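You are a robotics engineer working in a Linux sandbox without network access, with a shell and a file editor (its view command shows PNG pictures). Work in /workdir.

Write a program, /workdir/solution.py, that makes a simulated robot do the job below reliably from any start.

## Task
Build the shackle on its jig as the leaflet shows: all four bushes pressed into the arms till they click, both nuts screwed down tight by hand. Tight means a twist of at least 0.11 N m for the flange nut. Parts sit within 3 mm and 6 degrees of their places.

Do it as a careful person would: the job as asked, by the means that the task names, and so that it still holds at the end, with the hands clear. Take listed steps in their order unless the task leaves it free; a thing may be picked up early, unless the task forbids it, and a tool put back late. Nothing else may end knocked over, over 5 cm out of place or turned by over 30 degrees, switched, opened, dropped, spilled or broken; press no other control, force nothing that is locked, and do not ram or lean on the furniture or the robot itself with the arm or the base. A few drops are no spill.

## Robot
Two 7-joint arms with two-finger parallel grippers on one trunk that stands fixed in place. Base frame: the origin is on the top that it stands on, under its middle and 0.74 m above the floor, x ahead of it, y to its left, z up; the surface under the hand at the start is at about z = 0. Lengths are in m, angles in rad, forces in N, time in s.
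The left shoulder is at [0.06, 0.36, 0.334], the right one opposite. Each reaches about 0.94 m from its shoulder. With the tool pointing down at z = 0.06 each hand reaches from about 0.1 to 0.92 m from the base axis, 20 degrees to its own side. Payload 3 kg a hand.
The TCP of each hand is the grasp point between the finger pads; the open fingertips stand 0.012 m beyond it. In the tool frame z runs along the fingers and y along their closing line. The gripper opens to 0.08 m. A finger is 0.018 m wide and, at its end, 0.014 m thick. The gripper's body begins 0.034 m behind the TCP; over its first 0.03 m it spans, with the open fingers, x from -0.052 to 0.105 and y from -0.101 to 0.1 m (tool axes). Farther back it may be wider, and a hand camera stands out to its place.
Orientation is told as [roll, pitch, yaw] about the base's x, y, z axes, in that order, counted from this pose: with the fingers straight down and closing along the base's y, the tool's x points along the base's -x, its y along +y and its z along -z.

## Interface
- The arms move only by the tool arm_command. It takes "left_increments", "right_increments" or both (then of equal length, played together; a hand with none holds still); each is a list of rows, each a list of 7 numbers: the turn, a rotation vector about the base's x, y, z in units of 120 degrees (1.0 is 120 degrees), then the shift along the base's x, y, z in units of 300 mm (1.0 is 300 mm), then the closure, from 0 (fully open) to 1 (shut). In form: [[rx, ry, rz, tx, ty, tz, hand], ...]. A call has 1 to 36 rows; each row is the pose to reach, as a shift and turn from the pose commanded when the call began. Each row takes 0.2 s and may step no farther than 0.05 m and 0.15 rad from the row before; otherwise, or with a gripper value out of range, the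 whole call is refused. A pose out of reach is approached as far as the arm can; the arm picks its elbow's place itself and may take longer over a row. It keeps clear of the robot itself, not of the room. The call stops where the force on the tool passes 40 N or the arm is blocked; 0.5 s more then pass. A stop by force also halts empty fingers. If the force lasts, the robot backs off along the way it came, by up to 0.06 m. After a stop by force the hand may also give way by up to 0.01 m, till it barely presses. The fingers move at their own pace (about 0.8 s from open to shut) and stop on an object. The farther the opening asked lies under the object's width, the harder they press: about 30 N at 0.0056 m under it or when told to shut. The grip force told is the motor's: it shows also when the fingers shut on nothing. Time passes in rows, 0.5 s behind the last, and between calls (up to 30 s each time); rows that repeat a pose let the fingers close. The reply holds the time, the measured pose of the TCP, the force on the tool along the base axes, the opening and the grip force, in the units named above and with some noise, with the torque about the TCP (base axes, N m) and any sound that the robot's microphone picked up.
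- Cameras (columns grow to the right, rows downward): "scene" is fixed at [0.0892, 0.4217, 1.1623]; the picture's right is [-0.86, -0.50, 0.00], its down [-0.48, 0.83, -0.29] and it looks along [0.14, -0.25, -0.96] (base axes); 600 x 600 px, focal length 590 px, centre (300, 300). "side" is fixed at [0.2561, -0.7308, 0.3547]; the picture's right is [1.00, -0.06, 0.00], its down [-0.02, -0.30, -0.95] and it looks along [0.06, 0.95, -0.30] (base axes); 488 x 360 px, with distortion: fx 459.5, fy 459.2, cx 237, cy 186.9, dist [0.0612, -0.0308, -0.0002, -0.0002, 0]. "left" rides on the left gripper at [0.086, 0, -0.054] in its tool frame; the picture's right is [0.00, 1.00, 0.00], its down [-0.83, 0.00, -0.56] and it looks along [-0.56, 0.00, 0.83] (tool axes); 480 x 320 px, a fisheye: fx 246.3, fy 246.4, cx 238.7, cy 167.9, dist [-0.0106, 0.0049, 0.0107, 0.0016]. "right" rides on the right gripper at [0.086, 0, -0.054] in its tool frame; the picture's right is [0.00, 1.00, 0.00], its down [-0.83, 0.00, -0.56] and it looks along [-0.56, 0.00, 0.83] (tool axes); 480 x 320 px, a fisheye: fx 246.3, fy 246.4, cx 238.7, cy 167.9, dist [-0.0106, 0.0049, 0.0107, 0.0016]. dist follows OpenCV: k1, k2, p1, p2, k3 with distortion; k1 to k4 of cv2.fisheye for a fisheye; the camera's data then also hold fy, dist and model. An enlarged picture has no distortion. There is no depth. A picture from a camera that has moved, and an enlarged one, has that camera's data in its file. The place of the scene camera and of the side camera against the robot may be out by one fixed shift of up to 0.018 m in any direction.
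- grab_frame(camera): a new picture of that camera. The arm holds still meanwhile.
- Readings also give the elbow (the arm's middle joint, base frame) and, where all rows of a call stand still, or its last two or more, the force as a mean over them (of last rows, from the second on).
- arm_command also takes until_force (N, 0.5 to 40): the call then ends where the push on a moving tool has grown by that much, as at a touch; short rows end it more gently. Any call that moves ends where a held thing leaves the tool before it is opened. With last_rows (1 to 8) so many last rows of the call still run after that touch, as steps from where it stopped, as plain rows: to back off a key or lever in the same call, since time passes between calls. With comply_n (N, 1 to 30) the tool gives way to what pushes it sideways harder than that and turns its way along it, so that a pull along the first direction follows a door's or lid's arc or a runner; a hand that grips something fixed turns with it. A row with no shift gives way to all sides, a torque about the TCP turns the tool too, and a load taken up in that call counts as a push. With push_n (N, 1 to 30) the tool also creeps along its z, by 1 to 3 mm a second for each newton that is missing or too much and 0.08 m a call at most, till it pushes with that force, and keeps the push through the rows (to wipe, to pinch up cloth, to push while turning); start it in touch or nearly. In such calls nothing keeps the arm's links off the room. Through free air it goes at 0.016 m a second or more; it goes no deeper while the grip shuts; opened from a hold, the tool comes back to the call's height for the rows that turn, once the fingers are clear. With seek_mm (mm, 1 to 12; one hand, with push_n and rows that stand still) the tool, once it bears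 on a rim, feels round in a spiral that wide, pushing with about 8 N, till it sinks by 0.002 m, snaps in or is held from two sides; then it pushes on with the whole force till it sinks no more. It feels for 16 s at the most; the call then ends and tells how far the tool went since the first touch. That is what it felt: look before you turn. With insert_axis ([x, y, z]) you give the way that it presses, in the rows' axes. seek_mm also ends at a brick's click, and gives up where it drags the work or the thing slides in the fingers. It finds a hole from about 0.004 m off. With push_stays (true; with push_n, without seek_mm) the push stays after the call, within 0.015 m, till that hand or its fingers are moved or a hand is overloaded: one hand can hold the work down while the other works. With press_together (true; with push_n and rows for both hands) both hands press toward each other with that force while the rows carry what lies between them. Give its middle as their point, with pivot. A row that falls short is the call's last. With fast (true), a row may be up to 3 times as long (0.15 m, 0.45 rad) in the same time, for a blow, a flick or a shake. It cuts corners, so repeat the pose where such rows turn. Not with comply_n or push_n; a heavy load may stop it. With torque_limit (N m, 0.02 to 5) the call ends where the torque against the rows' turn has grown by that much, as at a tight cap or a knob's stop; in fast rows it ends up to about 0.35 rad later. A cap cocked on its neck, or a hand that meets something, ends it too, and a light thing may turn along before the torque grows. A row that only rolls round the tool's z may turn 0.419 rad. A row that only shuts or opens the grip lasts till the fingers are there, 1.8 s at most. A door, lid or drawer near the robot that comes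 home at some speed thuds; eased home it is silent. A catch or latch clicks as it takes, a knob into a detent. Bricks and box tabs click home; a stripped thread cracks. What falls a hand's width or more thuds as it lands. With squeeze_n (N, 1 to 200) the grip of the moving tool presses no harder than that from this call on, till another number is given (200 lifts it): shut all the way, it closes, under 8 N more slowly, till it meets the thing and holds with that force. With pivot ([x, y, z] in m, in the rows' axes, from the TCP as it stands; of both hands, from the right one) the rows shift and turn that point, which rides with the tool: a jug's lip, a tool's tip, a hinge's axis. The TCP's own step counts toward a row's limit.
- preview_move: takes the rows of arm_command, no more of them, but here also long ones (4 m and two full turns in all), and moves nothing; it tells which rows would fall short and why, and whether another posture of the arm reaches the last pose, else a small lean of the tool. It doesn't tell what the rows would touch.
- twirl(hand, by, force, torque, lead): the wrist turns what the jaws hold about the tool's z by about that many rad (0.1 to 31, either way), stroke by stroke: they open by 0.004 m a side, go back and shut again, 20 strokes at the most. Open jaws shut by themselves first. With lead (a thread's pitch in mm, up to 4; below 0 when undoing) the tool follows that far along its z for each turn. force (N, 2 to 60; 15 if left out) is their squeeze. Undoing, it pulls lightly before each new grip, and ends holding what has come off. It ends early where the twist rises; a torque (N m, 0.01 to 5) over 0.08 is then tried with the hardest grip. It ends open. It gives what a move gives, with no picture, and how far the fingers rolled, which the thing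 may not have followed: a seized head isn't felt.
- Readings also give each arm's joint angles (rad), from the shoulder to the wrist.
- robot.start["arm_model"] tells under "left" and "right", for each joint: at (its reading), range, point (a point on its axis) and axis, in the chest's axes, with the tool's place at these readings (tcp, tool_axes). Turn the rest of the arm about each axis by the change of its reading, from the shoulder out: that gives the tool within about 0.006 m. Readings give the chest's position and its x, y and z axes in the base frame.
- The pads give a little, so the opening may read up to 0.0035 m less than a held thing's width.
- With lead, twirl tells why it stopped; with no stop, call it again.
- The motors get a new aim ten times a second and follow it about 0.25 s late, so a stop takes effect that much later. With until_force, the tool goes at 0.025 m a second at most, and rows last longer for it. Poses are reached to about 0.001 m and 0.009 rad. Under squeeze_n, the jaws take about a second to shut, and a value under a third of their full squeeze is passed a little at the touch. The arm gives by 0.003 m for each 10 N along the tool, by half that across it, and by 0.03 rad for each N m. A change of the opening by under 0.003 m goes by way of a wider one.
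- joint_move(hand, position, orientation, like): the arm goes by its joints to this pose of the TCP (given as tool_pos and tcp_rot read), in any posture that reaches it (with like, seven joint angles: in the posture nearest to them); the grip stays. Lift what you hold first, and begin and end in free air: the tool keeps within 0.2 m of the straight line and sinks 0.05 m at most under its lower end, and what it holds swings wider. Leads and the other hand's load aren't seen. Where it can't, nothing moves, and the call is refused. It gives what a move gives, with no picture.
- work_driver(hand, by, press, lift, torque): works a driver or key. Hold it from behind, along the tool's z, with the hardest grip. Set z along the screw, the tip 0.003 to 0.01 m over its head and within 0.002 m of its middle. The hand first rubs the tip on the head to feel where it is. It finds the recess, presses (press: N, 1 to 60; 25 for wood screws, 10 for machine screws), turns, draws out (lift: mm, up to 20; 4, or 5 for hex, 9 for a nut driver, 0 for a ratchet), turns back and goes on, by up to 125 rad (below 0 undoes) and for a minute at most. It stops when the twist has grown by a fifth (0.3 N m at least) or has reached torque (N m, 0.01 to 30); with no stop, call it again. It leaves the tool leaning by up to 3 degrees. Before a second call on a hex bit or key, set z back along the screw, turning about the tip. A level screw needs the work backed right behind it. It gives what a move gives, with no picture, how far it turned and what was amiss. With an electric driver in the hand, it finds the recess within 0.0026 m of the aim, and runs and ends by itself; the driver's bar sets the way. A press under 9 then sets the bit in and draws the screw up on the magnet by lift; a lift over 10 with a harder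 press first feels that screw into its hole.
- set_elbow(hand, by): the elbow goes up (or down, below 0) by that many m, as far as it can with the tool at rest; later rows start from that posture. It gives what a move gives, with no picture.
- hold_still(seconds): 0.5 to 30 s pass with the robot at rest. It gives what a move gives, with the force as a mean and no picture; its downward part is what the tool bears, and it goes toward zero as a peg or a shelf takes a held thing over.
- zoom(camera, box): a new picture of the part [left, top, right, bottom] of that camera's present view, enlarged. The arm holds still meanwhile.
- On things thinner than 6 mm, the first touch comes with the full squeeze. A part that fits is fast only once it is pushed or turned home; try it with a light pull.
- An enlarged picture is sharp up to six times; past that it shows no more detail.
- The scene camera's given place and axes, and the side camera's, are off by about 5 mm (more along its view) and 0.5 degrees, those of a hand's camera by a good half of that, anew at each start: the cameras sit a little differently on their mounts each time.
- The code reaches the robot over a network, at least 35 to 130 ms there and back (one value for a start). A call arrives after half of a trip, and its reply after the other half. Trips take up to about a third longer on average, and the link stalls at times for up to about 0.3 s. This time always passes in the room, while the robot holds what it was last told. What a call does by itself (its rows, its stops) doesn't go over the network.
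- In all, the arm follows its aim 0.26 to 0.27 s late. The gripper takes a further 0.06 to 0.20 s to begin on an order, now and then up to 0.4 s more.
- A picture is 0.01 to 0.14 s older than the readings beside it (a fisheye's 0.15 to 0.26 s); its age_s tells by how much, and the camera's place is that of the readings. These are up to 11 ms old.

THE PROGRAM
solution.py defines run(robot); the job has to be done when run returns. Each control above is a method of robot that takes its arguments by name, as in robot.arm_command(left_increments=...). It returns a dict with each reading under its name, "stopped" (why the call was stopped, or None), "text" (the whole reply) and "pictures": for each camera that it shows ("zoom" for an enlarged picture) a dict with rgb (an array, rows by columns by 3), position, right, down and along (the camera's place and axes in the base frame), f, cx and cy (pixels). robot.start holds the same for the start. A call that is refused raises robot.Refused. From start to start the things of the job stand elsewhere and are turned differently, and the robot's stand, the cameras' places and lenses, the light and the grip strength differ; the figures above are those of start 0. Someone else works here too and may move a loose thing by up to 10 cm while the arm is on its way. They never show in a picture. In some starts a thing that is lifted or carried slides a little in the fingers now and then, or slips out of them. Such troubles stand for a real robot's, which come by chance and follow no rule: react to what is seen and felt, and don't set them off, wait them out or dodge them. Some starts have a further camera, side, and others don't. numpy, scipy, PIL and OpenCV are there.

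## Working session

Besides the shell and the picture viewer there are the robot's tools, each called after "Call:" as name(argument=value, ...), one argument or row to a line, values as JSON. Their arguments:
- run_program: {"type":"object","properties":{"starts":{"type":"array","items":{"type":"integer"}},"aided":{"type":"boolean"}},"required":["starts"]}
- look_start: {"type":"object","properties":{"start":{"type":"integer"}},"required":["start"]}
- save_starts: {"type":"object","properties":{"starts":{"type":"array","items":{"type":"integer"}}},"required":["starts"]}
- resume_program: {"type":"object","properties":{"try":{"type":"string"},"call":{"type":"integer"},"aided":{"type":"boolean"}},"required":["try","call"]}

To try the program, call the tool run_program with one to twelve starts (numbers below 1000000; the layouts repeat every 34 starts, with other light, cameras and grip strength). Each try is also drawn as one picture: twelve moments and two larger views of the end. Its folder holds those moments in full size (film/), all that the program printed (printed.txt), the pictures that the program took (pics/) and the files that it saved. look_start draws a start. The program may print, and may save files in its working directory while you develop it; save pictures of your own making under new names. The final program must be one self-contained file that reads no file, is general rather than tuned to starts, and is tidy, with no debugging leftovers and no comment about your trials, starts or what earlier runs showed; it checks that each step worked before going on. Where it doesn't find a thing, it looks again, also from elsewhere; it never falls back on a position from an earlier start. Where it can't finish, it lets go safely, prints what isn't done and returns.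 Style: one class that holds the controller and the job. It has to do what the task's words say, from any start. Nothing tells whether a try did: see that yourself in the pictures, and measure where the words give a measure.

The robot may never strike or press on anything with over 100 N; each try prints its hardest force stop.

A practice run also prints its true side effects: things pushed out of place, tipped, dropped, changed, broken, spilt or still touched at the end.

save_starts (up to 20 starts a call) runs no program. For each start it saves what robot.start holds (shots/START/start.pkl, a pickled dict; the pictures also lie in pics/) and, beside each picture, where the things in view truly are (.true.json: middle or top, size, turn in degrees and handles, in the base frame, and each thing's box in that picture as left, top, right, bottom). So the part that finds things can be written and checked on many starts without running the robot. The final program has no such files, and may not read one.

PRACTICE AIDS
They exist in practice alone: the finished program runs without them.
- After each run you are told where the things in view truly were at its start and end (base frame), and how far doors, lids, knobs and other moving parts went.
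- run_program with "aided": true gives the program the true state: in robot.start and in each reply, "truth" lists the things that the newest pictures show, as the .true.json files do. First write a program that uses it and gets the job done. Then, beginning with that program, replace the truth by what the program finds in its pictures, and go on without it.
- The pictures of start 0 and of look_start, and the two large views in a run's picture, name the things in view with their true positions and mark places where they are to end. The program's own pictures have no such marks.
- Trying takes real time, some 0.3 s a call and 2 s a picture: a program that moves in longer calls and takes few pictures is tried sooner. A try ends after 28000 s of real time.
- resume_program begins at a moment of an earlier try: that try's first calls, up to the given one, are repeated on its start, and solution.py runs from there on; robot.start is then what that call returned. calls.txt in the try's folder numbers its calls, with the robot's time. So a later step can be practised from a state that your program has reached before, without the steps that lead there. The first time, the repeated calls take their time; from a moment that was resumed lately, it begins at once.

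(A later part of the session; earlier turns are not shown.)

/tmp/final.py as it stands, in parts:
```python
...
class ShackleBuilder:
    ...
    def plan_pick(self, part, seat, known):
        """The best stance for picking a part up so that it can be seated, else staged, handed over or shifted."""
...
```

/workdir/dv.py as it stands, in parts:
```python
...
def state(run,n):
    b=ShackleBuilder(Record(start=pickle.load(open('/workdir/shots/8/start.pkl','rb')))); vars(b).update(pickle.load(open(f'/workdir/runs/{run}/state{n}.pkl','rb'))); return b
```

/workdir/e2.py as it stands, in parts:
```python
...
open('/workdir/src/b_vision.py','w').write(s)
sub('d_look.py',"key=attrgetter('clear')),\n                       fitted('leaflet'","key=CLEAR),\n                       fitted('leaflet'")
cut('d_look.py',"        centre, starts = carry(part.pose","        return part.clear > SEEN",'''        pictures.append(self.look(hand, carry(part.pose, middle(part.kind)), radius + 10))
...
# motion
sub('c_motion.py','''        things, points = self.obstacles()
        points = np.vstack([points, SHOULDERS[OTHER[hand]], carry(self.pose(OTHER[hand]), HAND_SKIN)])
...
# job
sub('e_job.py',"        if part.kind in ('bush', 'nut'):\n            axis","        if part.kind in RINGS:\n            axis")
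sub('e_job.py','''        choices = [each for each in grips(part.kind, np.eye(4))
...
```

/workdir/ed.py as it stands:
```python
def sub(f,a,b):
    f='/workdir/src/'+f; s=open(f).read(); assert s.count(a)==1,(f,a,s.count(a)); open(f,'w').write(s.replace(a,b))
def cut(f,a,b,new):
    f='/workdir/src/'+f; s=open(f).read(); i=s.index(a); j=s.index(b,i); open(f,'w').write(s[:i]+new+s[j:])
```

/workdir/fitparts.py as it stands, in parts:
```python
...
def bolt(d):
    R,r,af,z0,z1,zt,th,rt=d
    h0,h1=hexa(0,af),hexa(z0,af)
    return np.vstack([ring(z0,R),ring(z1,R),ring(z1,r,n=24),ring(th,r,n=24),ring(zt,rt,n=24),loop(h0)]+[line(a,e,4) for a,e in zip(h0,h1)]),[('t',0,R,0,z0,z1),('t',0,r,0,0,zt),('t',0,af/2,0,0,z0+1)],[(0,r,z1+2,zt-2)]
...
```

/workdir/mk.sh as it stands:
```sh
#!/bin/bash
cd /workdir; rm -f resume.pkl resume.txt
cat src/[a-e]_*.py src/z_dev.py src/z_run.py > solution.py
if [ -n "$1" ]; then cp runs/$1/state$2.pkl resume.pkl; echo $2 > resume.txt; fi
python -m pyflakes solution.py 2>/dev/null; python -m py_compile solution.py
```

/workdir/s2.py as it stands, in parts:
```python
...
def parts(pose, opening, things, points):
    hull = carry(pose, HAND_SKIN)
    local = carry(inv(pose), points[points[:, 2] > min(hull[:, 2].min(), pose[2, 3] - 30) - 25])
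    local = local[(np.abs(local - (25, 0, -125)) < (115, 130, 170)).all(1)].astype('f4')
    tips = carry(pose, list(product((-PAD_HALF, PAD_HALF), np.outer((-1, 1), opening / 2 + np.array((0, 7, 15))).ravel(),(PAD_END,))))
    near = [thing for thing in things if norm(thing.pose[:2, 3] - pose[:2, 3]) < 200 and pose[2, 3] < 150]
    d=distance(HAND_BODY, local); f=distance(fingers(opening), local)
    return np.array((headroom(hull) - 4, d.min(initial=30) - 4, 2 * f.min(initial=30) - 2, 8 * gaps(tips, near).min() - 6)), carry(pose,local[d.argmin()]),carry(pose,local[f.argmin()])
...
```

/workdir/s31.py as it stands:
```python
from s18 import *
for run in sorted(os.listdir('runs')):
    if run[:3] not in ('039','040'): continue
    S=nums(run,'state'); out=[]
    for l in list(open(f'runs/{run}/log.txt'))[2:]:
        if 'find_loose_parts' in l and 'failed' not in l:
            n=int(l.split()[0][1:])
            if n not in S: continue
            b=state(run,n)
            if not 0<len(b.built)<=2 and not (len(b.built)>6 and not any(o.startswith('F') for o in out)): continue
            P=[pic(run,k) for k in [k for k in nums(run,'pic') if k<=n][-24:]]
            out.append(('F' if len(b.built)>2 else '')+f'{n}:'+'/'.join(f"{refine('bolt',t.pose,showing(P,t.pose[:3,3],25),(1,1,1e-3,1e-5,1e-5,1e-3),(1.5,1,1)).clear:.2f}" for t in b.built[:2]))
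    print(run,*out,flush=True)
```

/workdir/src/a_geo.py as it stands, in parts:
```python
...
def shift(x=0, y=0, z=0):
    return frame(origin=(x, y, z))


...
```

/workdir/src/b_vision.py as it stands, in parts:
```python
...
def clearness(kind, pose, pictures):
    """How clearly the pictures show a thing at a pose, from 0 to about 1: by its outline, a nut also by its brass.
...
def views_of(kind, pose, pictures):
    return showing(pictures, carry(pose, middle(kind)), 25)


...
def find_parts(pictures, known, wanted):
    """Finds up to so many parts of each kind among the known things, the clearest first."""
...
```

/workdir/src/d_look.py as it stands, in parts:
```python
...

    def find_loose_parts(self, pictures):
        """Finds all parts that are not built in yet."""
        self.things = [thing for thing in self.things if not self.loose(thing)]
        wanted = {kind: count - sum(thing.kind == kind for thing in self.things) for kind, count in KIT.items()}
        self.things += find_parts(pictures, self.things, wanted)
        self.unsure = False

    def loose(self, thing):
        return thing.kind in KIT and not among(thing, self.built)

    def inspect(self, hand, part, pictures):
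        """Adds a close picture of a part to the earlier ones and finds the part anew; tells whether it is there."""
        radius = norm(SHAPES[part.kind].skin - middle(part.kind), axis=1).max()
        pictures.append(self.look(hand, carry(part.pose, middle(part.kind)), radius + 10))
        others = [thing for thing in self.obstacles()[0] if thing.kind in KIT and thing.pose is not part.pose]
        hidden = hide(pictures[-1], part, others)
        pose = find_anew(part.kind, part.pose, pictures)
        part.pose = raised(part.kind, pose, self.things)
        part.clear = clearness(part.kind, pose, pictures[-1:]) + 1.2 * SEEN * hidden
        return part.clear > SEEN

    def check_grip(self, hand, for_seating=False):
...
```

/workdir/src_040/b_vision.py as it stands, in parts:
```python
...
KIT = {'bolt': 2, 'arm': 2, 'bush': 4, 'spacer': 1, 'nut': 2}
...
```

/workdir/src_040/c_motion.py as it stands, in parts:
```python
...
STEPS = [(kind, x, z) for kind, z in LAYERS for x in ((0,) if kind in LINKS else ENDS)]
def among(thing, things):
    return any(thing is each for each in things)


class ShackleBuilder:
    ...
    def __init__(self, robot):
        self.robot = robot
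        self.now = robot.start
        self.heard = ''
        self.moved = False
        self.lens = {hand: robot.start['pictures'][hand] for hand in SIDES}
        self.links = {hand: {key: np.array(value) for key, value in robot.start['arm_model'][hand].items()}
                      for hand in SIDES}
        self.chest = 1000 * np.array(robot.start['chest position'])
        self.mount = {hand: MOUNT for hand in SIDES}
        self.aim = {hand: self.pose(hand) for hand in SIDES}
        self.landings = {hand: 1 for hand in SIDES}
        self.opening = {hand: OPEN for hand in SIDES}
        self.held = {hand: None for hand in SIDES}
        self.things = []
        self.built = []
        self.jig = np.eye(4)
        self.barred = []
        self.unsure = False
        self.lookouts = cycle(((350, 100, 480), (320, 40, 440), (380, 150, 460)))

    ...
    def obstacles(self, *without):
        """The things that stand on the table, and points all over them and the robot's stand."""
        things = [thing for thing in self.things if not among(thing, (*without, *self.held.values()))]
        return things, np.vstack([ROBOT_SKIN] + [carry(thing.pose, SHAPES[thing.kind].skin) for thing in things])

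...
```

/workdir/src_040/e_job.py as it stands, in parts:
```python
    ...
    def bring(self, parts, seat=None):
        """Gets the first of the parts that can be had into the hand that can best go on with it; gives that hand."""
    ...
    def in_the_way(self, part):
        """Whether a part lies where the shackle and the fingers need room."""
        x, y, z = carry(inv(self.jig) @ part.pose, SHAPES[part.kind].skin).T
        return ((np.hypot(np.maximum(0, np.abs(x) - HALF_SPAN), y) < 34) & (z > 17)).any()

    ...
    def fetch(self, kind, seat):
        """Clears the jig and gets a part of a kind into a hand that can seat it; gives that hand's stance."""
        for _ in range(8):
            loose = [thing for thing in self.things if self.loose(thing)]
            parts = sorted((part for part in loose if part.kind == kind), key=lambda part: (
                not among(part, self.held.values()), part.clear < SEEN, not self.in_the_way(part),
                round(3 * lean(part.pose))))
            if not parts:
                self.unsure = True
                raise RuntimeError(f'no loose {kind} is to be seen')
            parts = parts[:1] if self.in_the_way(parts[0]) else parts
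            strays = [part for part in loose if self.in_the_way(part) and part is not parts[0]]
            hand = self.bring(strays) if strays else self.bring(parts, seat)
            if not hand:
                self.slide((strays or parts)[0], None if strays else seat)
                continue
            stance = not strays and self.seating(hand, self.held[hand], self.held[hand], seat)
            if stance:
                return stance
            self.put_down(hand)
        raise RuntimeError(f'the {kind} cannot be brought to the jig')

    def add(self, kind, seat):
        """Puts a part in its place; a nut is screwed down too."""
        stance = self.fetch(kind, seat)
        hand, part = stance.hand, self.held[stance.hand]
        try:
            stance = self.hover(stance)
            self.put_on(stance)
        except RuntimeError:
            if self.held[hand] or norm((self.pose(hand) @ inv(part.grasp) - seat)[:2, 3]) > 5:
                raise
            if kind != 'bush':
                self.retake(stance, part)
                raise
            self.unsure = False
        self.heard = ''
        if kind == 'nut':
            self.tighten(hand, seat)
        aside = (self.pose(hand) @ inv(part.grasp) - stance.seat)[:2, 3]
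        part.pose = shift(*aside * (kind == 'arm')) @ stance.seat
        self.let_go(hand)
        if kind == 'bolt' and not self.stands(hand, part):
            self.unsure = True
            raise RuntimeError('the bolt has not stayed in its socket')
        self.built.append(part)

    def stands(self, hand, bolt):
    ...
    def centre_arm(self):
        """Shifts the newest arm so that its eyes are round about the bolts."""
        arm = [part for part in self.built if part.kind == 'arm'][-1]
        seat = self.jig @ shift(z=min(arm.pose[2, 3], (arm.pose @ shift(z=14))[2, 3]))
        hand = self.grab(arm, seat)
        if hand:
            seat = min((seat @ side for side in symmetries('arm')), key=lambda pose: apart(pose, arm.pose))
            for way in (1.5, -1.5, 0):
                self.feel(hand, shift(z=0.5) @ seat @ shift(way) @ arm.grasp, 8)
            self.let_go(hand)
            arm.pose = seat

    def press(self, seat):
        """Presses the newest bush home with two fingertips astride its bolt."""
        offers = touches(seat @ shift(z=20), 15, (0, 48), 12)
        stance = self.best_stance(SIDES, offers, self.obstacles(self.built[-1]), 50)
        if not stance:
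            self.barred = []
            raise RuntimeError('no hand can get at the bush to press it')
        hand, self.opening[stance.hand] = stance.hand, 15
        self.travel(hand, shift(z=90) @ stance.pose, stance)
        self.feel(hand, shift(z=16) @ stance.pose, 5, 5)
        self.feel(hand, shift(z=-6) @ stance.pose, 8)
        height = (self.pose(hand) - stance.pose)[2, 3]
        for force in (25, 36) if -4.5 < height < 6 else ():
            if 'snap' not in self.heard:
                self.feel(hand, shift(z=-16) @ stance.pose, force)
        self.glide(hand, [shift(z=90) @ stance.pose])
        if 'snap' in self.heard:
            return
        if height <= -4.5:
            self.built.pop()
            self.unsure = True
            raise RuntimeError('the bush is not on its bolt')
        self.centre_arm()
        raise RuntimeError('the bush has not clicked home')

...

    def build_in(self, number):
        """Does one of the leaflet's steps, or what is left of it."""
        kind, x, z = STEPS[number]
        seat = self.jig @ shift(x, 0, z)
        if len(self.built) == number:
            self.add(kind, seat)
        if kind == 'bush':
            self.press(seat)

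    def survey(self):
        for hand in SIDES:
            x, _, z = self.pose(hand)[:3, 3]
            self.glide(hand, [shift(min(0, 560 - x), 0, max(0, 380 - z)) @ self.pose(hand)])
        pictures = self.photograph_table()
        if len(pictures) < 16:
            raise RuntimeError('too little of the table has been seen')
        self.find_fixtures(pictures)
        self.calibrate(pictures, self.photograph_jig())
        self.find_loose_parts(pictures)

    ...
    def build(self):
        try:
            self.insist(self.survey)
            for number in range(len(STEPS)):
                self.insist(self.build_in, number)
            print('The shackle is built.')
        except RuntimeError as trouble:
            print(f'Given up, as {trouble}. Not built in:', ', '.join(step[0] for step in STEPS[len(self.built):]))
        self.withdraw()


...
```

```bash
cd /workdir; grep -n "built" src/*.py | cut -c1-170; python - <<'E'
from ed import *
sub('c_motion.py','self.built = []','self.built = {}')
cut('d_look.py','    def find_loose_parts','    def inspect','''    def find_loose_parts(self, pictures):
        """Finds all parts that are not built in yet; a bolt that has been knocked out of its socket is one of them."""
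        if all(part.kind == 'bolt' for part in self.built.values()):
            self.built = {number: bolt for number, bolt in self.built.items()
                          if clearness('bolt', bolt.pose, views_of('bolt', bolt.pose, pictures)) > 0.12}
        self.things = [thing for thing in self.things if not self.loose(thing)]
        wanted = {kind: count - sum(thing.kind == kind for thing in self.things) for kind, count in KIT.items()}
        self.things += find_parts(pictures, self.things, wanted)
        self.unsure = False

    def loose(self, thing):
        return thing.kind in KIT and not among(thing, self.built.values())

''')
cut('e_job.py','''            if not parts:
                self.unsure = True
                raise RuntimeError(f'no loose''','''            hand = self.bring(strays)''','''            parts = parts[:1] if parts and self.in_the_way(parts[0]) else parts
            strays = [part for part in loose if self.in_the_way(part) and not among(part, parts[:1])]
            if not parts + strays:
                self.unsure = True
                raise RuntimeError(f'no loose {kind} is to be seen')
''')
sub('e_job.py','"""Puts a part in its place; a nut is screwed down too."""','"""Puts a part in its place and gives that part; a nut is screwed down too."""')
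sub('e_job.py','        self.built.append(part)\n','        return part\n')
sub('e_job.py',"[part for part in self.built if part.kind == 'arm'][-1]","[part for part in self.built.values() if part.kind == 'arm'][-1]")
sub('e_job.py','''    def press(self, seat):
        """Presses the newest bush home with two fingertips astride its bolt."""''','''    def press(self, bush, seat):
        """Presses the newest bush home with two fingertips astride its bolt."""''')
sub('e_job.py','self.obstacles(self.built[-1])','self.obstacles(bush)')
sub('e_job.py','self.built.pop()','self.built.popitem()')
cut('e_job.py','    def build_in(self','    def survey(self','''    def build_in(self, last):
        """Does what is left of the leaflet's steps up to that one."""
        for number, (kind, x, z) in enumerate(STEPS[:last + 1]):
            seat = self.jig @ shift(x, 0, z)
            if number not in self.built:
                self.built[number] = self.add(kind, seat)
            if number == last and kind == 'bush':
                self.press(self.built[number], seat)

''')
sub('e_job.py',"""            print(f'Given up, as {trouble}. Not built in:', ', '.join(step[0] for step in STEPS[len(self.built):]))
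""","""            missing = (kind for number, (kind, _, _) in enumerate(STEPS) if number not in self.built)
            print(f'Given up, as {trouble}. Not built in:', ', '.join(missing))
""")
E
sed -i 's/refine(.bolt.,t.pose,showing(P,t.pose\[:3,3\],25),(1,1,1e-3,1e-5,1e-5,1e-3),(1.5,1,1)).clear/clearness("bolt",t.pose,views_of("bolt",t.pose,P))/' s31.py; python s31.py
```

```text
src/c_motion.py:37:        self.built = []
src/d_look.py:75:        """Finds all parts that are not built in yet."""
src/d_look.py:82:        return thing.kind in KIT and not among(thing, self.built)
src/e_job.py:389:        self.built.append(part)
src/e_job.py:402:        arm = [part for part in self.built if part.kind == 'arm'][-1]
src/e_job.py:415:        stance = self.best_stance(SIDES, offers, self.obstacles(self.built[-1]), 50)
src/e_job.py:431:            self.built.pop()
src/e_job.py:467:        if len(self.built) == number:
src/e_job.py:512:            print('The shackle is built.')
src/e_job.py:514:            print(f'Given up, as {trouble}. Not built in:', ', '.join(step[0] for step in STEPS[len(self.built):]))
src/z_dev.py:86:    hand, part, n = stance.hand, self.held[stance.hand], len(self.built)
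src/z_dev.py:104:        COUNT[0] = int(open('/workdir/resume.txt').read()); FIRST[0] = len(b.built); b.survey = lambda: None
039_start106 F623:0.17/0.03
039_start107 319:0.47/0.48 F615:0.22/0.17
039_start108 F546:0.06/0.02
039_start110 273:0.55 364:0.53 432:0.58 666:0.50/0.51 F1045:0.17/0.08
039_start111 650:0.61 F1205:0.01/0.11
039_start113 314:0.54
039_start114
039_start125
039_start130 238:0.56 F497:0.01/0.22
039_start135 217:0.51/0.50 281:0.57/0.50 F825:0.10/0.23
040_start107 356:0.57 443:0.61 F1163:0.11/0.08
040_start108 277:0.58/0.62 F737:0.05/0.02
040_start111 253:0.52 305:0.59 361:0.58 486:0.49 F745:0.05/0.05
040_start114 F668:0.03/0.02
040_start140 248:0.52 F651:-0.06/0.09
040_start141 F745:0.03/0.01
040_start143 265:0.61/0.58 F588:0.04/0.04
040_start146 256:0.50 324:-0.01 494:-0.05/0.63 604:-0.03/0.54 674:0.01/0.59
040_start155 323:0.53
040_start166 283:0.48/0.53
```

```bash
cd /workdir; python - <<'E'
from ed import *
sub('d_look.py','pictures)) > 0.12}','pictures)) > 0.15}')
sub('z_dev.py',"        COUNT[0] = int(open(","        b.built = b.built if isinstance(b.built, dict) else dict(enumerate(b.built))\n        COUNT[0] = int(open(")
s=open('dv.py').read().replace("'rb'))); return b\n","'rb'))); b.built=b.built if isinstance(b.built,dict) else dict(enumerate(b.built)); return b\n"); open('dv.py','w').write(s)
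E
cat src/[a-e]_*.py > /tmp/final.py; python lint.py /tmp/final.py; ./mk.sh
(python s24.py 037_start{49,53,71,84,88} 040_start{108,143} > /tmp/r1.txt 2>&1 &) ; python s24.py 038_start{100,75,90,92,97} 040_start{155,166} 2>&1; sleep 20; cat /tmp/r1.txt
cat > s37.py <<'E'
from s19 import *
b,P=survey('040_start146',324,276,324,'bolt'); print(b.built.keys())
t=[t for t in b.things if t.kind=='bolt']; print([b.in_the_way(x) for x in t], [bool(b.plan_pick(x,b.jig@shift(-55,0,12),{})) for x in t])
for n in (599,762):
    b,P=survey('040_start166',n,n-52,n,'spacer'); k={}; p=b.plan_pick([t for t in b.things if t.kind=='spacer'][0],b.jig@shift(0,0,46),k); print(p and p.cost,[x[0] for x,v in k.items() if v])
E
python s37.py
```

```text
unused globals {'run'}
never called run
never called __init__
unused in staging {'seat'}
unused in shifting {'seat'}
long [] lines 1820
038_start100 17 s 11 maxerr 0.8 minclear ['bolt95:0.40', 'bolt0:0.50']
038_start75 34 s 11 maxerr 1.3 minclear ['bolt94:0.33', 'nut44:0.39']
038_start90 15 s 11 maxerr 1.3 minclear ['bolt0:0.42', 'bush0:0.54']
038_start92 21 s 11 maxerr 1.1 minclear ['bolt0:0.42', 'nut0:0.51']
038_start97 9 s 11 maxerr 0.9 minclear ['nut45:0.47', 'bush0:0.48']
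040_start155 10 s 11 maxerr 1.1 minclear ['bush90:0.40', 'bolt0:0.51']
040_start166 46 s 11 maxerr 1.7 minclear ['bolt95:0.36', 'bolt0:0.52']
037_start49 37 s 11 maxerr 0.7 minclear ['bolt0:0.47', 'bolt0:0.48']
037_start53 9 s 11 maxerr 1.2 minclear ['bush88:0.43', 'arm0:0.56']
037_start71 10 s 11 maxerr 1.1 minclear ['bush66:0.50', 'bolt0:0.51']
037_start84 8 s 11 maxerr 1.7 minclear ['bush0:0.45', 'nut44:0.47']
037_start88 39 s 11 maxerr 0.8 minclear ['bolt97:0.28', 'bush0:0.53']
040_start108 60 s 11 maxerr 1.0 minclear ['bolt95:0.34', 'bush0:0.53']
040_start146 49 s ar0:0.60 ar0:0.59 sp6:0.57 nu0:0.67 bu0:0.62 nu0:0.62 bu0:0.61 bu0:0.56 bu0:0.54 bo84:0.31[371. -98.  17.] bo87:0.28[263. -56.  29.]
dict_keys([])
[np.False_, np.True_] [True, True]
040_start166 24 s ar0:0.68 nu0:0.63 nu0:0.62 bu180:0.54 bu0:0.50 sp81:0.47[238. -79.  16.]
2.7333620618806056 ['meeting']
040_start166 22 s ar0:0.69 nu0:0.64 nu0:0.63 bu180:0.55 bu0:0.50 sp110:0.49[260. -70.  19.]
None []
```

Call:
run_program(
  starts=[141,146,166,172,173,181,186,194,197,199],
  aided=true,
)

```text
start 141: the program ran to its end; ended at 1913 s after 1041 calls; force stops 1, the hardest at 40 N; side effects: none; picture: runs/041_start141/film.png
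truly, at the start (base frame, m): shackle arm middle [0.422, 0.277, 0.027], turned -85.0 degrees; shackle arm middle [0.427, -0.228, 0.027], turned -76.0 degrees; shackle bolt middle [0.316, 0.187, 0.058], turned -178.0 degrees; shackle bolt middle [0.439, -0.07, 0.046], turned -2.0 degrees; twin spacer middle [0.313, -0.432, 0.011], turned -117.0 degrees; flanged bush middle [0.218, 0.318, 0.01], turned 102.0 degrees; flanged bush middle [0.16, 0.247, 0.01], turned -132.0 degrees; flanged bush middle [0.36, -0.236, 0.022], turned 18.0 degrees; flanged bush middle [0.416, -0.373, 0.01], turned 73.0 degrees; flange nut middle [0.269, 0.062, 0.019], turned -173.0 degrees; flange nut middle [0.245, -0.228, 0.019], turned 29.0 degrees; leaflet middle [0.612, 0.115, 0.133], turned -90.0 degrees; spacer kit board middle [0.357, -0.246, 0.01], turned -76.0 degrees; bolt kit board middle [0.35, 0.271, 0.01], turned -85.0 degrees
truly, at the end (base frame, m): shackle arm middle [0.3, 0.0, 0.031], turned -91.0 degrees; shackle arm middle [0.3, -0.001, 0.075], turned -90.0 degrees; shackle bolt middle [0.3, -0.055, 0.058], turned 84.0 degrees; shackle bolt middle [0.3, 0.055, 0.058], turned -36.0 degrees; twin spacer middle [0.3, 0.0, 0.057], turned -90.0 degrees; flanged bush middle [0.3, -0.056, 0.08], turned 166.0 degrees; flanged bush middle [0.301, 0.055, 0.036], turned -66.0 degrees; flanged bush middle [0.299, -0.055, 0.036], turned 50.0 degrees; flanged bush middle [0.3, 0.054, 0.08], turned -86.0 degrees; flange nut middle [0.3, -0.055, 0.097], turned -156.0 degrees; flange nut middle [0.3, 0.055, 0.097], turned -36.0 degrees
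Trying again: the bolt has slipped out of the fingers.
Trying again: the arm has slipped out of the fingers.
Trying again: the arm is not where it was.
Trying again: the bush has slipped out of the fingers.
Trying again: the bush has slipped out of the fingers.
The shackle is built.
1912.9 399 371 MB

start 146: the program ran to its end; ended at 2198 s after 1233 calls; force stops 1, the hardest at 40 N; side effects: none; picture: runs/041_start146/film.png
truly, at the start (base frame, m): shackle arm middle [0.4, 0.282, 0.027], turned -89.0 degrees; shackle arm middle [0.394, -0.219, 0.027], turned -88.0 degrees; shackle bolt middle [0.406, 0.149, 0.046], turned -115.0 degrees; shackle bolt middle [0.368, 0.075, 0.046], turned -64.0 degrees; twin spacer middle [0.238, -0.085, 0.018], turned 118.0 degrees; flanged bush middle [0.217, 0.342, 0.022], turned 84.0 degrees; flanged bush middle [0.187, 0.236, 0.01], turned 20.0 degrees; flanged bush middle [0.283, -0.256, 0.022], turned 89.0 degrees; flanged bush middle [0.288, -0.408, 0.01], turned 59.0 degrees; flange nut middle [0.162, 0.121, 0.007], turned -61.0 degrees; flange nut middle [0.281, -0.188, 0.019], turned -124.0 degrees; spacer kit board middle [0.322, -0.221, 0.01], turned -88.0 degrees; leaflet middle [0.614, 0.051, 0.133], turned -97.0 degrees; bolt kit board middle [0.328, 0.281, 0.01], turned -89.0 degrees
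truly, at the end (base frame, m): shackle arm middle [0.3, 0.0, 0.031], turned -90.0 degrees; shackle arm middle [0.3, 0.0, 0.075], turned -90.0 degrees; shackle bolt middle [0.3, -0.055, 0.058], turned -156.0 degrees; shackle bolt middle [0.3, 0.055, 0.058], turned 24.0 degrees; twin spacer middle [0.299, 0.0, 0.057], turned 90.0 degrees; flanged bush middle [0.3, 0.055, 0.08], turned 18.0 degrees; flanged bush middle [0.3, 0.055, 0.036], turned 97.0 degrees; flanged bush middle [0.3, -0.055, 0.08], turned 120.0 degrees; flanged bush middle [0.3, -0.055, 0.036], turned 108.0 degrees; flange nut middle [0.3, -0.055, 0.097], turned -94.0 degrees; flange nut middle [0.3, 0.055, 0.097], turned -96.0 degrees
Trying again: the bolt has slipped out of the fingers.
Trying again: the arm has slipped out of the fingers.
Trying again: the arm has slipped out of the fingers.
Trying again: the nut has slipped out of the fingers.
Trying again: the nut has slipped out of the fingers.
Trying again: the nut has slipped out of the fingers.
The shackle is built.
2198.0 386 362 MB

start 166: the program ran to its end; ended at 2293 s after 1187 calls; force stops 0; side effects: none; picture: runs/041_start166/film.png
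truly, at the start (base frame, m): shackle arm middle [0.419, 0.258, 0.027], turned -83.0 degrees; shackle arm middle [0.43, -0.272, 0.027], turned -100.0 degrees; shackle bolt middle [0.237, 0.421, 0.01], turned 50.0 degrees; shackle bolt middle [0.186, 0.191, 0.046], turned 134.0 degrees; twin spacer middle [0.162, -0.027, 0.011], turned -84.0 degrees; flanged bush middle [0.245, 0.309, 0.022], turned 46.0 degrees; flanged bush middle [0.219, 0.254, 0.01], turned -64.0 degrees; flanged bush middle [0.342, -0.277, 0.022], turned -112.0 degrees; flanged bush middle [0.18, -0.297, 0.01], turned 174.0 degrees; flange nut middle [0.096, 0.021, 0.007], turned 78.0 degrees; flange nut middle [0.39, -0.226, 0.019], turned 112.0 degrees; leaflet middle [0.628, -0.053, 0.133], turned -93.0 degrees; bolt kit board middle [0.348, 0.249, 0.01], turned -83.0 degrees; spacer kit board middle [0.359, -0.259, 0.01], turned -100.0 degrees
truly, at the end (base frame, m): shackle arm middle [0.3, 0.0, 0.031], turned -90.0 degrees; shackle arm middle [0.3, 0.0, 0.075], turned 90.0 degrees; shackle bolt middle [0.3, 0.055, 0.058], turned 144.0 degrees; shackle bolt middle [0.3, -0.055, 0.058], turned 24.0 degrees; twin spacer middle [0.3, 0.0, 0.057], turned -90.0 degrees; flanged bush middle [0.3, -0.055, 0.08], turned 18.0 degrees; flanged bush middle [0.3, 0.055, 0.036], turned -5.0 degrees; flanged bush middle [0.299, -0.055, 0.036], turned -84.0 degrees; flanged bush middle [0.299, 0.055, 0.08], turned -174.0 degrees; flange nut middle [0.3, 0.055, 0.097], turned -36.0 degrees; flange nut middle [0.3, -0.055, 0.097], turned -36.0 degrees
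Trying again: the bolt is not where it was.
Trying again: the bolt is not where it was.
Trying again: the arm has slipped out of the fingers.
Trying again: the spacer has slipped out of the fingers.
Trying again: the arm has slipped out of the fingers.
Trying again: the bush has slipped out of the fingers.
Trying again: the nut has slipped out of the fingers.
Trying again: the nut has slipped out of the fingers.
The shackle is built.
2293.0 508 402 MB

start 172: the program ran to its end; ended at 1485 s after 803 calls; force stops 0; side effects: none; picture: runs/041_start172/film.png
truly, at the start (base frame, m): shackle arm middle [0.426, 0.085, 0.027], turned -88.0 degrees; shackle arm middle [0.394, -0.477, 0.027], turned -87.0 degrees; shackle bolt middle [0.294, -0.055, 0.046], turned -87.0 degrees; shackle bolt middle [0.441, -0.105, 0.046], turned -162.0 degrees; twin spacer middle [0.183, -0.231, 0.011], turned 56.0 degrees; flanged bush middle [0.356, 0.243, 0.01], turned 3.0 degrees; flanged bush middle [0.169, 0.114, 0.01], turned -140.0 degrees; flanged bush middle [0.328, -0.45, 0.022], turned -113.0 degrees; flanged bush middle [0.25, -0.526, 0.022], turned -110.0 degrees; flange nut middle [0.132, -0.023, 0.007], turned 137.0 degrees; flange nut middle [0.307, -0.375, 0.019], turned 98.0 degrees; spacer kit board middle [0.322, -0.481, 0.01], turned -87.0 degrees; leaflet middle [0.596, -0.276, 0.133], turned -89.0 degrees; bolt kit board middle [0.354, 0.083, 0.01], turned -88.0 degrees
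truly, at the end (base frame, m): shackle arm middle [0.3, -0.2, 0.075], turned -90.0 degrees; shackle arm middle [0.3, -0.199, 0.031], turned 90.0 degrees; shackle bolt middle [0.3, -0.145, 0.058], turned 84.0 degrees; shackle bolt middle [0.3, -0.255, 0.058], turned 145.0 degrees; twin spacer middle [0.3, -0.2, 0.057], turned 90.0 degrees; flanged bush middle [0.3, -0.145, 0.08], turned -34.0 degrees; flanged bush middle [0.3, -0.144, 0.036], turned -14.0 degrees; flanged bush middle [0.3, -0.254, 0.036], turned -82.0 degrees; flanged bush middle [0.3, -0.255, 0.08], turned -50.0 degrees; flange nut middle [0.3, -0.255, 0.097], turned -153.0 degrees; flange nut middle [0.3, -0.145, 0.097], turned 85.0 degrees
Trying again: the bolt has slipped out of the fingers.
Trying again: the spacer has slipped out of the fingers.
Trying again: the arm has slipped out of the fingers.
Trying again: the nut is not where it was.
Trying again: the nut has slipped out of the fingers.
The shackle is built.
1484.9 142 344 MB

start 173: the program ran to its end; ended at 2345 s after 1195 calls; force stops 0; side effects: none; picture: runs/041_start173/film.png
truly, at the start (base frame, m): shackle arm middle [0.407, 0.2, 0.027], turned -94.0 degrees; shackle arm middle [0.428, -0.404, 0.027], turned -100.0 degrees; shackle bolt middle [0.359, 0.088, 0.058], turned 62.0 degrees; shackle bolt middle [0.206, -0.077, 0.046], turned 179.0 degrees; twin spacer middle [0.234, -0.221, 0.011], turned -24.0 degrees; flanged bush middle [0.296, 0.343, 0.012], turned -128.0 degrees; flanged bush middle [0.212, 0.272, 0.01], turned -17.0 degrees; flanged bush middle [0.345, -0.423, 0.022], turned 173.0 degrees; flanged bush middle [0.341, -0.477, 0.022], turned -2.0 degrees; flange nut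 middle [0.144, 0.141, 0.007], turned 55.0 degrees; flange nut middle [0.396, -0.319, 0.019], turned -106.0 degrees; leaflet middle [0.602, 0.001, 0.133], turned -82.0 degrees; spacer kit board middle [0.357, -0.391, 0.01], turned -100.0 degrees; bolt kit board middle [0.335, 0.204, 0.01], turned -94.0 degrees
truly, at the end (base frame, m): shackle arm middle [0.3, -0.1, 0.075], turned 90.0 degrees; shackle arm middle [0.3, -0.1, 0.031], turned -90.0 degrees; shackle bolt middle [0.3, -0.155, 0.058], turned 145.0 degrees; shackle bolt middle [0.3, -0.045, 0.058], turned -36.0 degrees; twin spacer middle [0.299, -0.1, 0.057], turned 90.0 degrees; flanged bush middle [0.3, -0.045, 0.08], turned 12.0 degrees; flanged bush middle [0.3, -0.045, 0.036], turned -115.0 degrees; flanged bush middle [0.3, -0.155, 0.08], turned -129.0 degrees; flanged bush middle [0.3, -0.155, 0.036], turned 89.0 degrees; flange nut middle [0.3, -0.155, 0.097], turned -34.0 degrees; flange nut middle [0.3, -0.045, 0.097], turned 24.0 degrees
Trying again: the bolt has slipped out of the fingers.
Trying again: the bolt has slipped out of the fingers.
Trying again: the bush has slipped out of the fingers.
Trying again: the bush has slipped out of the fingers.
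Trying again: the spacer has slipped out of the fingers.
Trying again: the bush has slipped out of the fingers.
Trying again: the nut has slipped out of the fingers.
Trying again: the nut has slipped out of the fingers.
The shackle is built.
2344.8 375 398 MB

start 181: the program ran to its end; ended at 1889 s after 1052 calls; force stops 0; side effects: none; picture: runs/041_start181/film.png
truly, at the start (base frame, m): shackle arm middle [0.444, 0.358, 0.027], turned -89.0 degrees; shackle arm middle [0.366, -0.167, 0.027], turned -70.0 degrees; shackle bolt middle [0.185, 0.241, 0.046], turned 52.0 degrees; shackle bolt middle [0.379, 0.368, 0.058], turned 119.0 degrees; twin spacer middle [0.388, 0.116, 0.018], turned -146.0 degrees; flanged bush middle [0.317, 0.41, 0.022], turned 0.0 degrees; flanged bush middle [0.23, 0.381, 0.014], turned 92.0 degrees; flanged bush middle [0.255, -0.167, 0.022], turned -37.0 degrees; flanged bush middle [0.27, -0.258, 0.022], turned 109.0 degrees; flange nut middle [0.276, 0.312, 0.019], turned -116.0 degrees; flange nut middle [0.148, 0.13, 0.007], turned -26.0 degrees; leaflet middle [0.614, -0.016, 0.133], turned -93.0 degrees; bolt kit board middle [0.372, 0.356, 0.01], turned -89.0 degrees
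truly, at the end (base frame, m): shackle arm middle [0.3, 0.1, 0.031], turned -90.0 degrees; shackle arm middle [0.3, 0.1, 0.075], turned -90.0 degrees; shackle bolt middle [0.3, 0.155, 0.058], turned 144.0 degrees; shackle bolt middle [0.3, 0.045, 0.058], turned 84.0 degrees; twin spacer middle [0.3, 0.1, 0.057], turned 90.0 degrees; flanged bush middle [0.3, 0.155, 0.036], turned -60.0 degrees; flanged bush middle [0.3, 0.155, 0.08], turned -38.0 degrees; flanged bush middle [0.301, 0.045, 0.08], turned -8.0 degrees; flanged bush middle [0.3, 0.045, 0.036], turned 16.0 degrees; flange nut middle [0.3, 0.155, 0.097], turned -36.0 degrees; flange nut middle [0.3, 0.045, 0.097], turned -155.0 degrees
Trying again: the arm has slipped out of the fingers.
Trying again: the bush has slipped out of the fingers.
Trying again: the arm is not where it was.
Trying again: the arm has shifted in the fingers.
Trying again: the bush has slipped out of the fingers.
Trying again: the nut has slipped out of the fingers.
The shackle is built.
1889.2 295 409 MB

start 186: the program ran to its end; ended at 1659 s after 1000 calls; force stops 0; side effects: none; picture: runs/041_start186/film.png
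truly, at the start (base frame, m): shackle arm middle [0.441, 0.062, 0.027], turned -84.0 degrees; shackle arm middle [0.429, -0.488, 0.027], turned -82.0 degrees; shackle bolt middle [0.309, 0.094, 0.058], turned -178.0 degrees; shackle bolt middle [0.165, 0.175, 0.046], turned -35.0 degrees; twin spacer middle [0.306, -0.504, 0.023], turned 159.0 degrees; flanged bush middle [0.316, 0.179, 0.01], turned -25.0 degrees; flanged bush middle [0.156, 0.07, 0.01], turned 43.0 degrees; flanged bush middle [0.169, -0.43, 0.01], turned -84.0 degrees; flanged bush middle [0.269, -0.605, 0.022], turned 12.0 degrees; flange nut middle [0.342, 0.02, 0.019], turned -72.0 degrees; flange nut middle [0.256, -0.388, 0.014], turned 65.0 degrees; spacer kit board middle [0.358, -0.498, 0.01], turned -82.0 degrees; leaflet middle [0.65, -0.168, 0.133], turned -91.0 degrees; bolt kit board middle [0.37, 0.055, 0.01], turned -84.0 degrees
truly, at the end (base frame, m): shackle arm middle [0.3, -0.2, 0.075], turned -90.0 degrees; shackle arm middle [0.3, -0.2, 0.031], turned -90.0 degrees; shackle bolt middle [0.3, -0.255, 0.058], turned -91.0 degrees; shackle bolt middle [0.3, -0.145, 0.058], turned -148.0 degrees; twin spacer middle [0.3, -0.2, 0.057], turned -90.0 degrees; flanged bush middle [0.3, -0.255, 0.08], turned 25.0 degrees; flanged bush middle [0.3, -0.145, 0.036], turned 22.0 degrees; flanged bush middle [0.3, -0.255, 0.036], turned -23.0 degrees; flanged bush middle [0.3, -0.145, 0.08], turned 43.0 degrees; flange nut middle [0.271, -0.22, 0.023], turned 76.0 degrees; flange nut middle [0.256, -0.388, 0.014], turned 65.0 degrees; bolt kit board middle [0.37, 0.055, 0.01], turned -84.0 degrees; spacer kit board middle [0.358, -0.498, 0.01], turned -82.0 degrees
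Trying again: the bolt has slipped out of the fingers.
Trying again: the bolt has slipped out of the fingers.
Trying again: the bolt has slipped out of the fingers.
Trying again: the right hand finds no way.
Trying again: the nut is not where it was.
Trying again: the nut has slipped out of the fingers.
Trying again: the left hand cannot get out of the way.
Trying again: no hand can get at the nut.
Trying again: the left hand cannot get out of the way.
Trying again: the left hand cannot get out of the way.
Trying again: the left hand cannot get out of the way.
Trying again: the left hand cannot get out of the way.
Trying again: the left hand cannot get out of the way.
Given up, as the left hand cannot get out of the way. Not built in: nut, nut
While withdrawing: the left hand cannot get out of the way.
1658.5 994 364 MB

start 194: the program ran to its end; ended at 1723 s after 915 calls; force stops 0; side effects: none; picture: runs/041_start194/film.png
truly, at the start (base frame, m): shackle arm middle [0.404, 0.412, 0.027], turned -77.0 degrees; shackle arm middle [0.428, -0.167, 0.027], turned -76.0 degrees; shackle bolt middle [0.377, 0.079, 0.046], turned 170.0 degrees; shackle bolt middle [0.439, 0.189, 0.046], turned 4.0 degrees; twin spacer middle [0.289, 0.013, 0.022], turned 137.0 degrees; flanged bush middle [0.328, 0.479, 0.022], turned -123.0 degrees; flanged bush middle [0.313, 0.407, 0.022], turned -55.0 degrees; flanged bush middle [0.264, -0.206, 0.022], turned -168.0 degrees; flanged bush middle [0.181, -0.273, 0.01], turned -44.0 degrees; flange nut middle [0.457, 0.139, 0.007], turned 168.0 degrees; flange nut middle [0.315, -0.148, 0.019], turned 176.0 degrees; leaflet middle [0.631, 0.171, 0.133], turned -90.0 degrees; bolt kit board middle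 [0.334, 0.395, 0.01], turned -77.0 degrees; spacer kit board middle [0.358, -0.184, 0.01], turned -76.0 degrees
truly, at the end (base frame, m): shackle arm middle [0.3, 0.1, 0.031], turned -90.0 degrees; shackle arm middle [0.3, 0.1, 0.075], turned -90.0 degrees; shackle bolt middle [0.3, 0.045, 0.058], turned -96.0 degrees; shackle bolt middle [0.3, 0.155, 0.058], turned 24.0 degrees; twin spacer middle [0.3, 0.1, 0.057], turned -90.0 degrees; flanged bush middle [0.3, 0.045, 0.036], turned 145.0 degrees; flanged bush middle [0.3, 0.045, 0.08], turned -162.0 degrees; flanged bush middle [0.301, 0.155, 0.08], turned 133.0 degrees; flanged bush middle [0.3, 0.155, 0.036], turned 138.0 degrees; flange nut middle [0.3, 0.045, 0.097], turned 25.0 degrees; flange nut middle [0.3, 0.155, 0.097], turned -96.0 degrees
Trying again: the bolt has slipped out of the fingers.
Trying again: the bush has slipped out of the fingers.
Trying again: the spacer has slipped out of the fingers.
Trying again: the arm has slipped out of the fingers.
Trying again: the nut has slipped out of the fingers.
Trying again: the nut has slipped out of the fingers.
The shackle is built.
1723.2 226 317 MB

start 197: the program ran to its end; ended at 1582 s after 849 calls; force stops 0; side effects: none; picture: runs/041_start197/film.png
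truly, at the start (base frame, m): shackle arm middle [0.425, 0.135, 0.027], turned -88.0 degrees; shackle arm middle [0.404, -0.345, 0.027], turned -87.0 degrees; shackle bolt middle [0.228, 0.038, 0.046], turned 101.0 degrees; shackle bolt middle [0.174, -0.15, 0.046], turned 91.0 degrees; twin spacer middle [0.356, -0.499, 0.012], turned 170.0 degrees; flanged bush middle [0.266, 0.172, 0.022], turned -14.0 degrees; flanged bush middle [0.164, 0.125, 0.01], turned 81.0 degrees; flanged bush middle [0.174, -0.373, 0.01], turned -11.0 degrees; flanged bush middle [0.219, -0.526, 0.01], turned -20.0 degrees; flange nut middle [0.348, 0.035, 0.019], turned -137.0 degrees; flange nut middle [0.088, -0.166, 0.007], turned -118.0 degrees; leaflet middle [0.647, -0.189, 0.133], turned -92.0 degrees; spacer kit board middle [0.332, -0.348, 0.01], turned -87.0 degrees; bolt kit board middle [0.353, 0.132, 0.01], turned -88.0 degrees
truly, at the end (base frame, m): shackle arm middle [0.3, -0.1, 0.075], turned -90.0 degrees; shackle arm middle [0.3, -0.1, 0.031], turned -90.0 degrees; shackle bolt middle [0.3, -0.045, 0.058], turned -36.0 degrees; shackle bolt middle [0.3, -0.155, 0.058], turned -155.0 degrees; twin spacer middle [0.3, -0.1, 0.057], turned 90.0 degrees; flanged bush middle [0.3, -0.155, 0.036], turned 19.0 degrees; flanged bush middle [0.3, -0.045, 0.036], turned 54.0 degrees; flanged bush middle [0.3, -0.045, 0.08], turned 111.0 degrees; flanged bush middle [0.3, -0.155, 0.08], turned 41.0 degrees; flange nut middle [0.3, -0.155, 0.097], turned -95.0 degrees; flange nut middle [0.3, -0.045, 0.097], turned 145.0 degrees
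Trying again: the arm has slipped out of the fingers.
Trying again: the bush has slipped out of the fingers.
Trying again: the spacer has slipped out of the fingers.
Trying again: the fingers did not get the bush.
Trying again: the nut has slipped out of the fingers.
The shackle is built.
1582.3 184 340 MB

start 199: the program ran to its end; ended at 1866 s after 1237 calls; force stops 0; side effects: none; picture: runs/041_start199/film.png
truly, at the start (base frame, m): shackle arm middle [0.377, 0.35, 0.027], turned -114.0 degrees; shackle arm middle [0.444, -0.146, 0.027], turned -87.0 degrees; shackle bolt middle [0.392, 0.226, 0.046], turned 97.0 degrees; shackle bolt middle [0.37, 0.466, 0.058], turned 132.0 degrees; twin spacer middle [0.204, 0.098, 0.011], turned 98.0 degrees; flanged bush middle [0.308, 0.498, 0.022], turned 15.0 degrees; flanged bush middle [0.307, 0.412, 0.022], turned -79.0 degrees; flanged bush middle [0.169, -0.211, 0.01], turned 148.0 degrees; flanged bush middle [0.28, -0.235, 0.022], turned -88.0 degrees; flange nut middle [0.248, 0.341, 0.019], turned 30.0 degrees; flange nut middle [0.247, -0.096, 0.014], turned 59.0 degrees; leaflet middle [0.633, 0.156, 0.133], turned -84.0 degrees; bolt kit board middle [0.311, 0.379, 0.01], turned -114.0 degrees; spacer kit board middle [0.372, -0.15, 0.01], turned -87.0 degrees
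truly, at the end (base frame, m): shackle arm middle [0.3, 0.1, 0.031], turned 90.0 degrees; shackle arm middle [0.3, 0.1, 0.075], turned -90.0 degrees; shackle bolt middle [0.3, 0.155, 0.058], turned -151.0 degrees; shackle bolt middle [0.3, 0.045, 0.058], turned 90.0 degrees; twin spacer middle [0.301, 0.101, 0.057], turned 90.0 degrees; flanged bush middle [0.3, 0.155, 0.036], turned -54.0 degrees; flanged bush middle [0.3, 0.045, 0.08], turned -137.0 degrees; flanged bush middle [-0.068, 0.202, 0.01], turned -140.0 degrees; flanged bush middle [0.301, 0.045, 0.036], turned -126.0 degrees; flange nut middle [0.248, 0.341, 0.019], turned 30.0 degrees; flange nut middle [0.247, -0.096, 0.014], turned 59.0 degrees
Trying again: the bolt has slipped out of the fingers.
Trying again: the arm has slipped out of the fingers.
Trying again: the bush has slipped out of the fingers.
Trying again: the spacer has slipped out of the fingers.
Trying again: the arm has slipped out of the fingers.
Trying again: the bush has slipped out of the fingers.
Trying again: the bush is not where it was.
Trying again: the bush is not where it was.
Trying again: the bush is not where it was.
Trying again: the fingers did not get the bush.
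Trying again: the bush is not where it was.
Trying again: the fingers did not get the bush.
Trying again: the fingers did not get the bush.
Trying again: the bush is not where it was.
Given up, as the bush is not where it was. Not built in: bush, nut, nut
1865.5 459 358 MB
```

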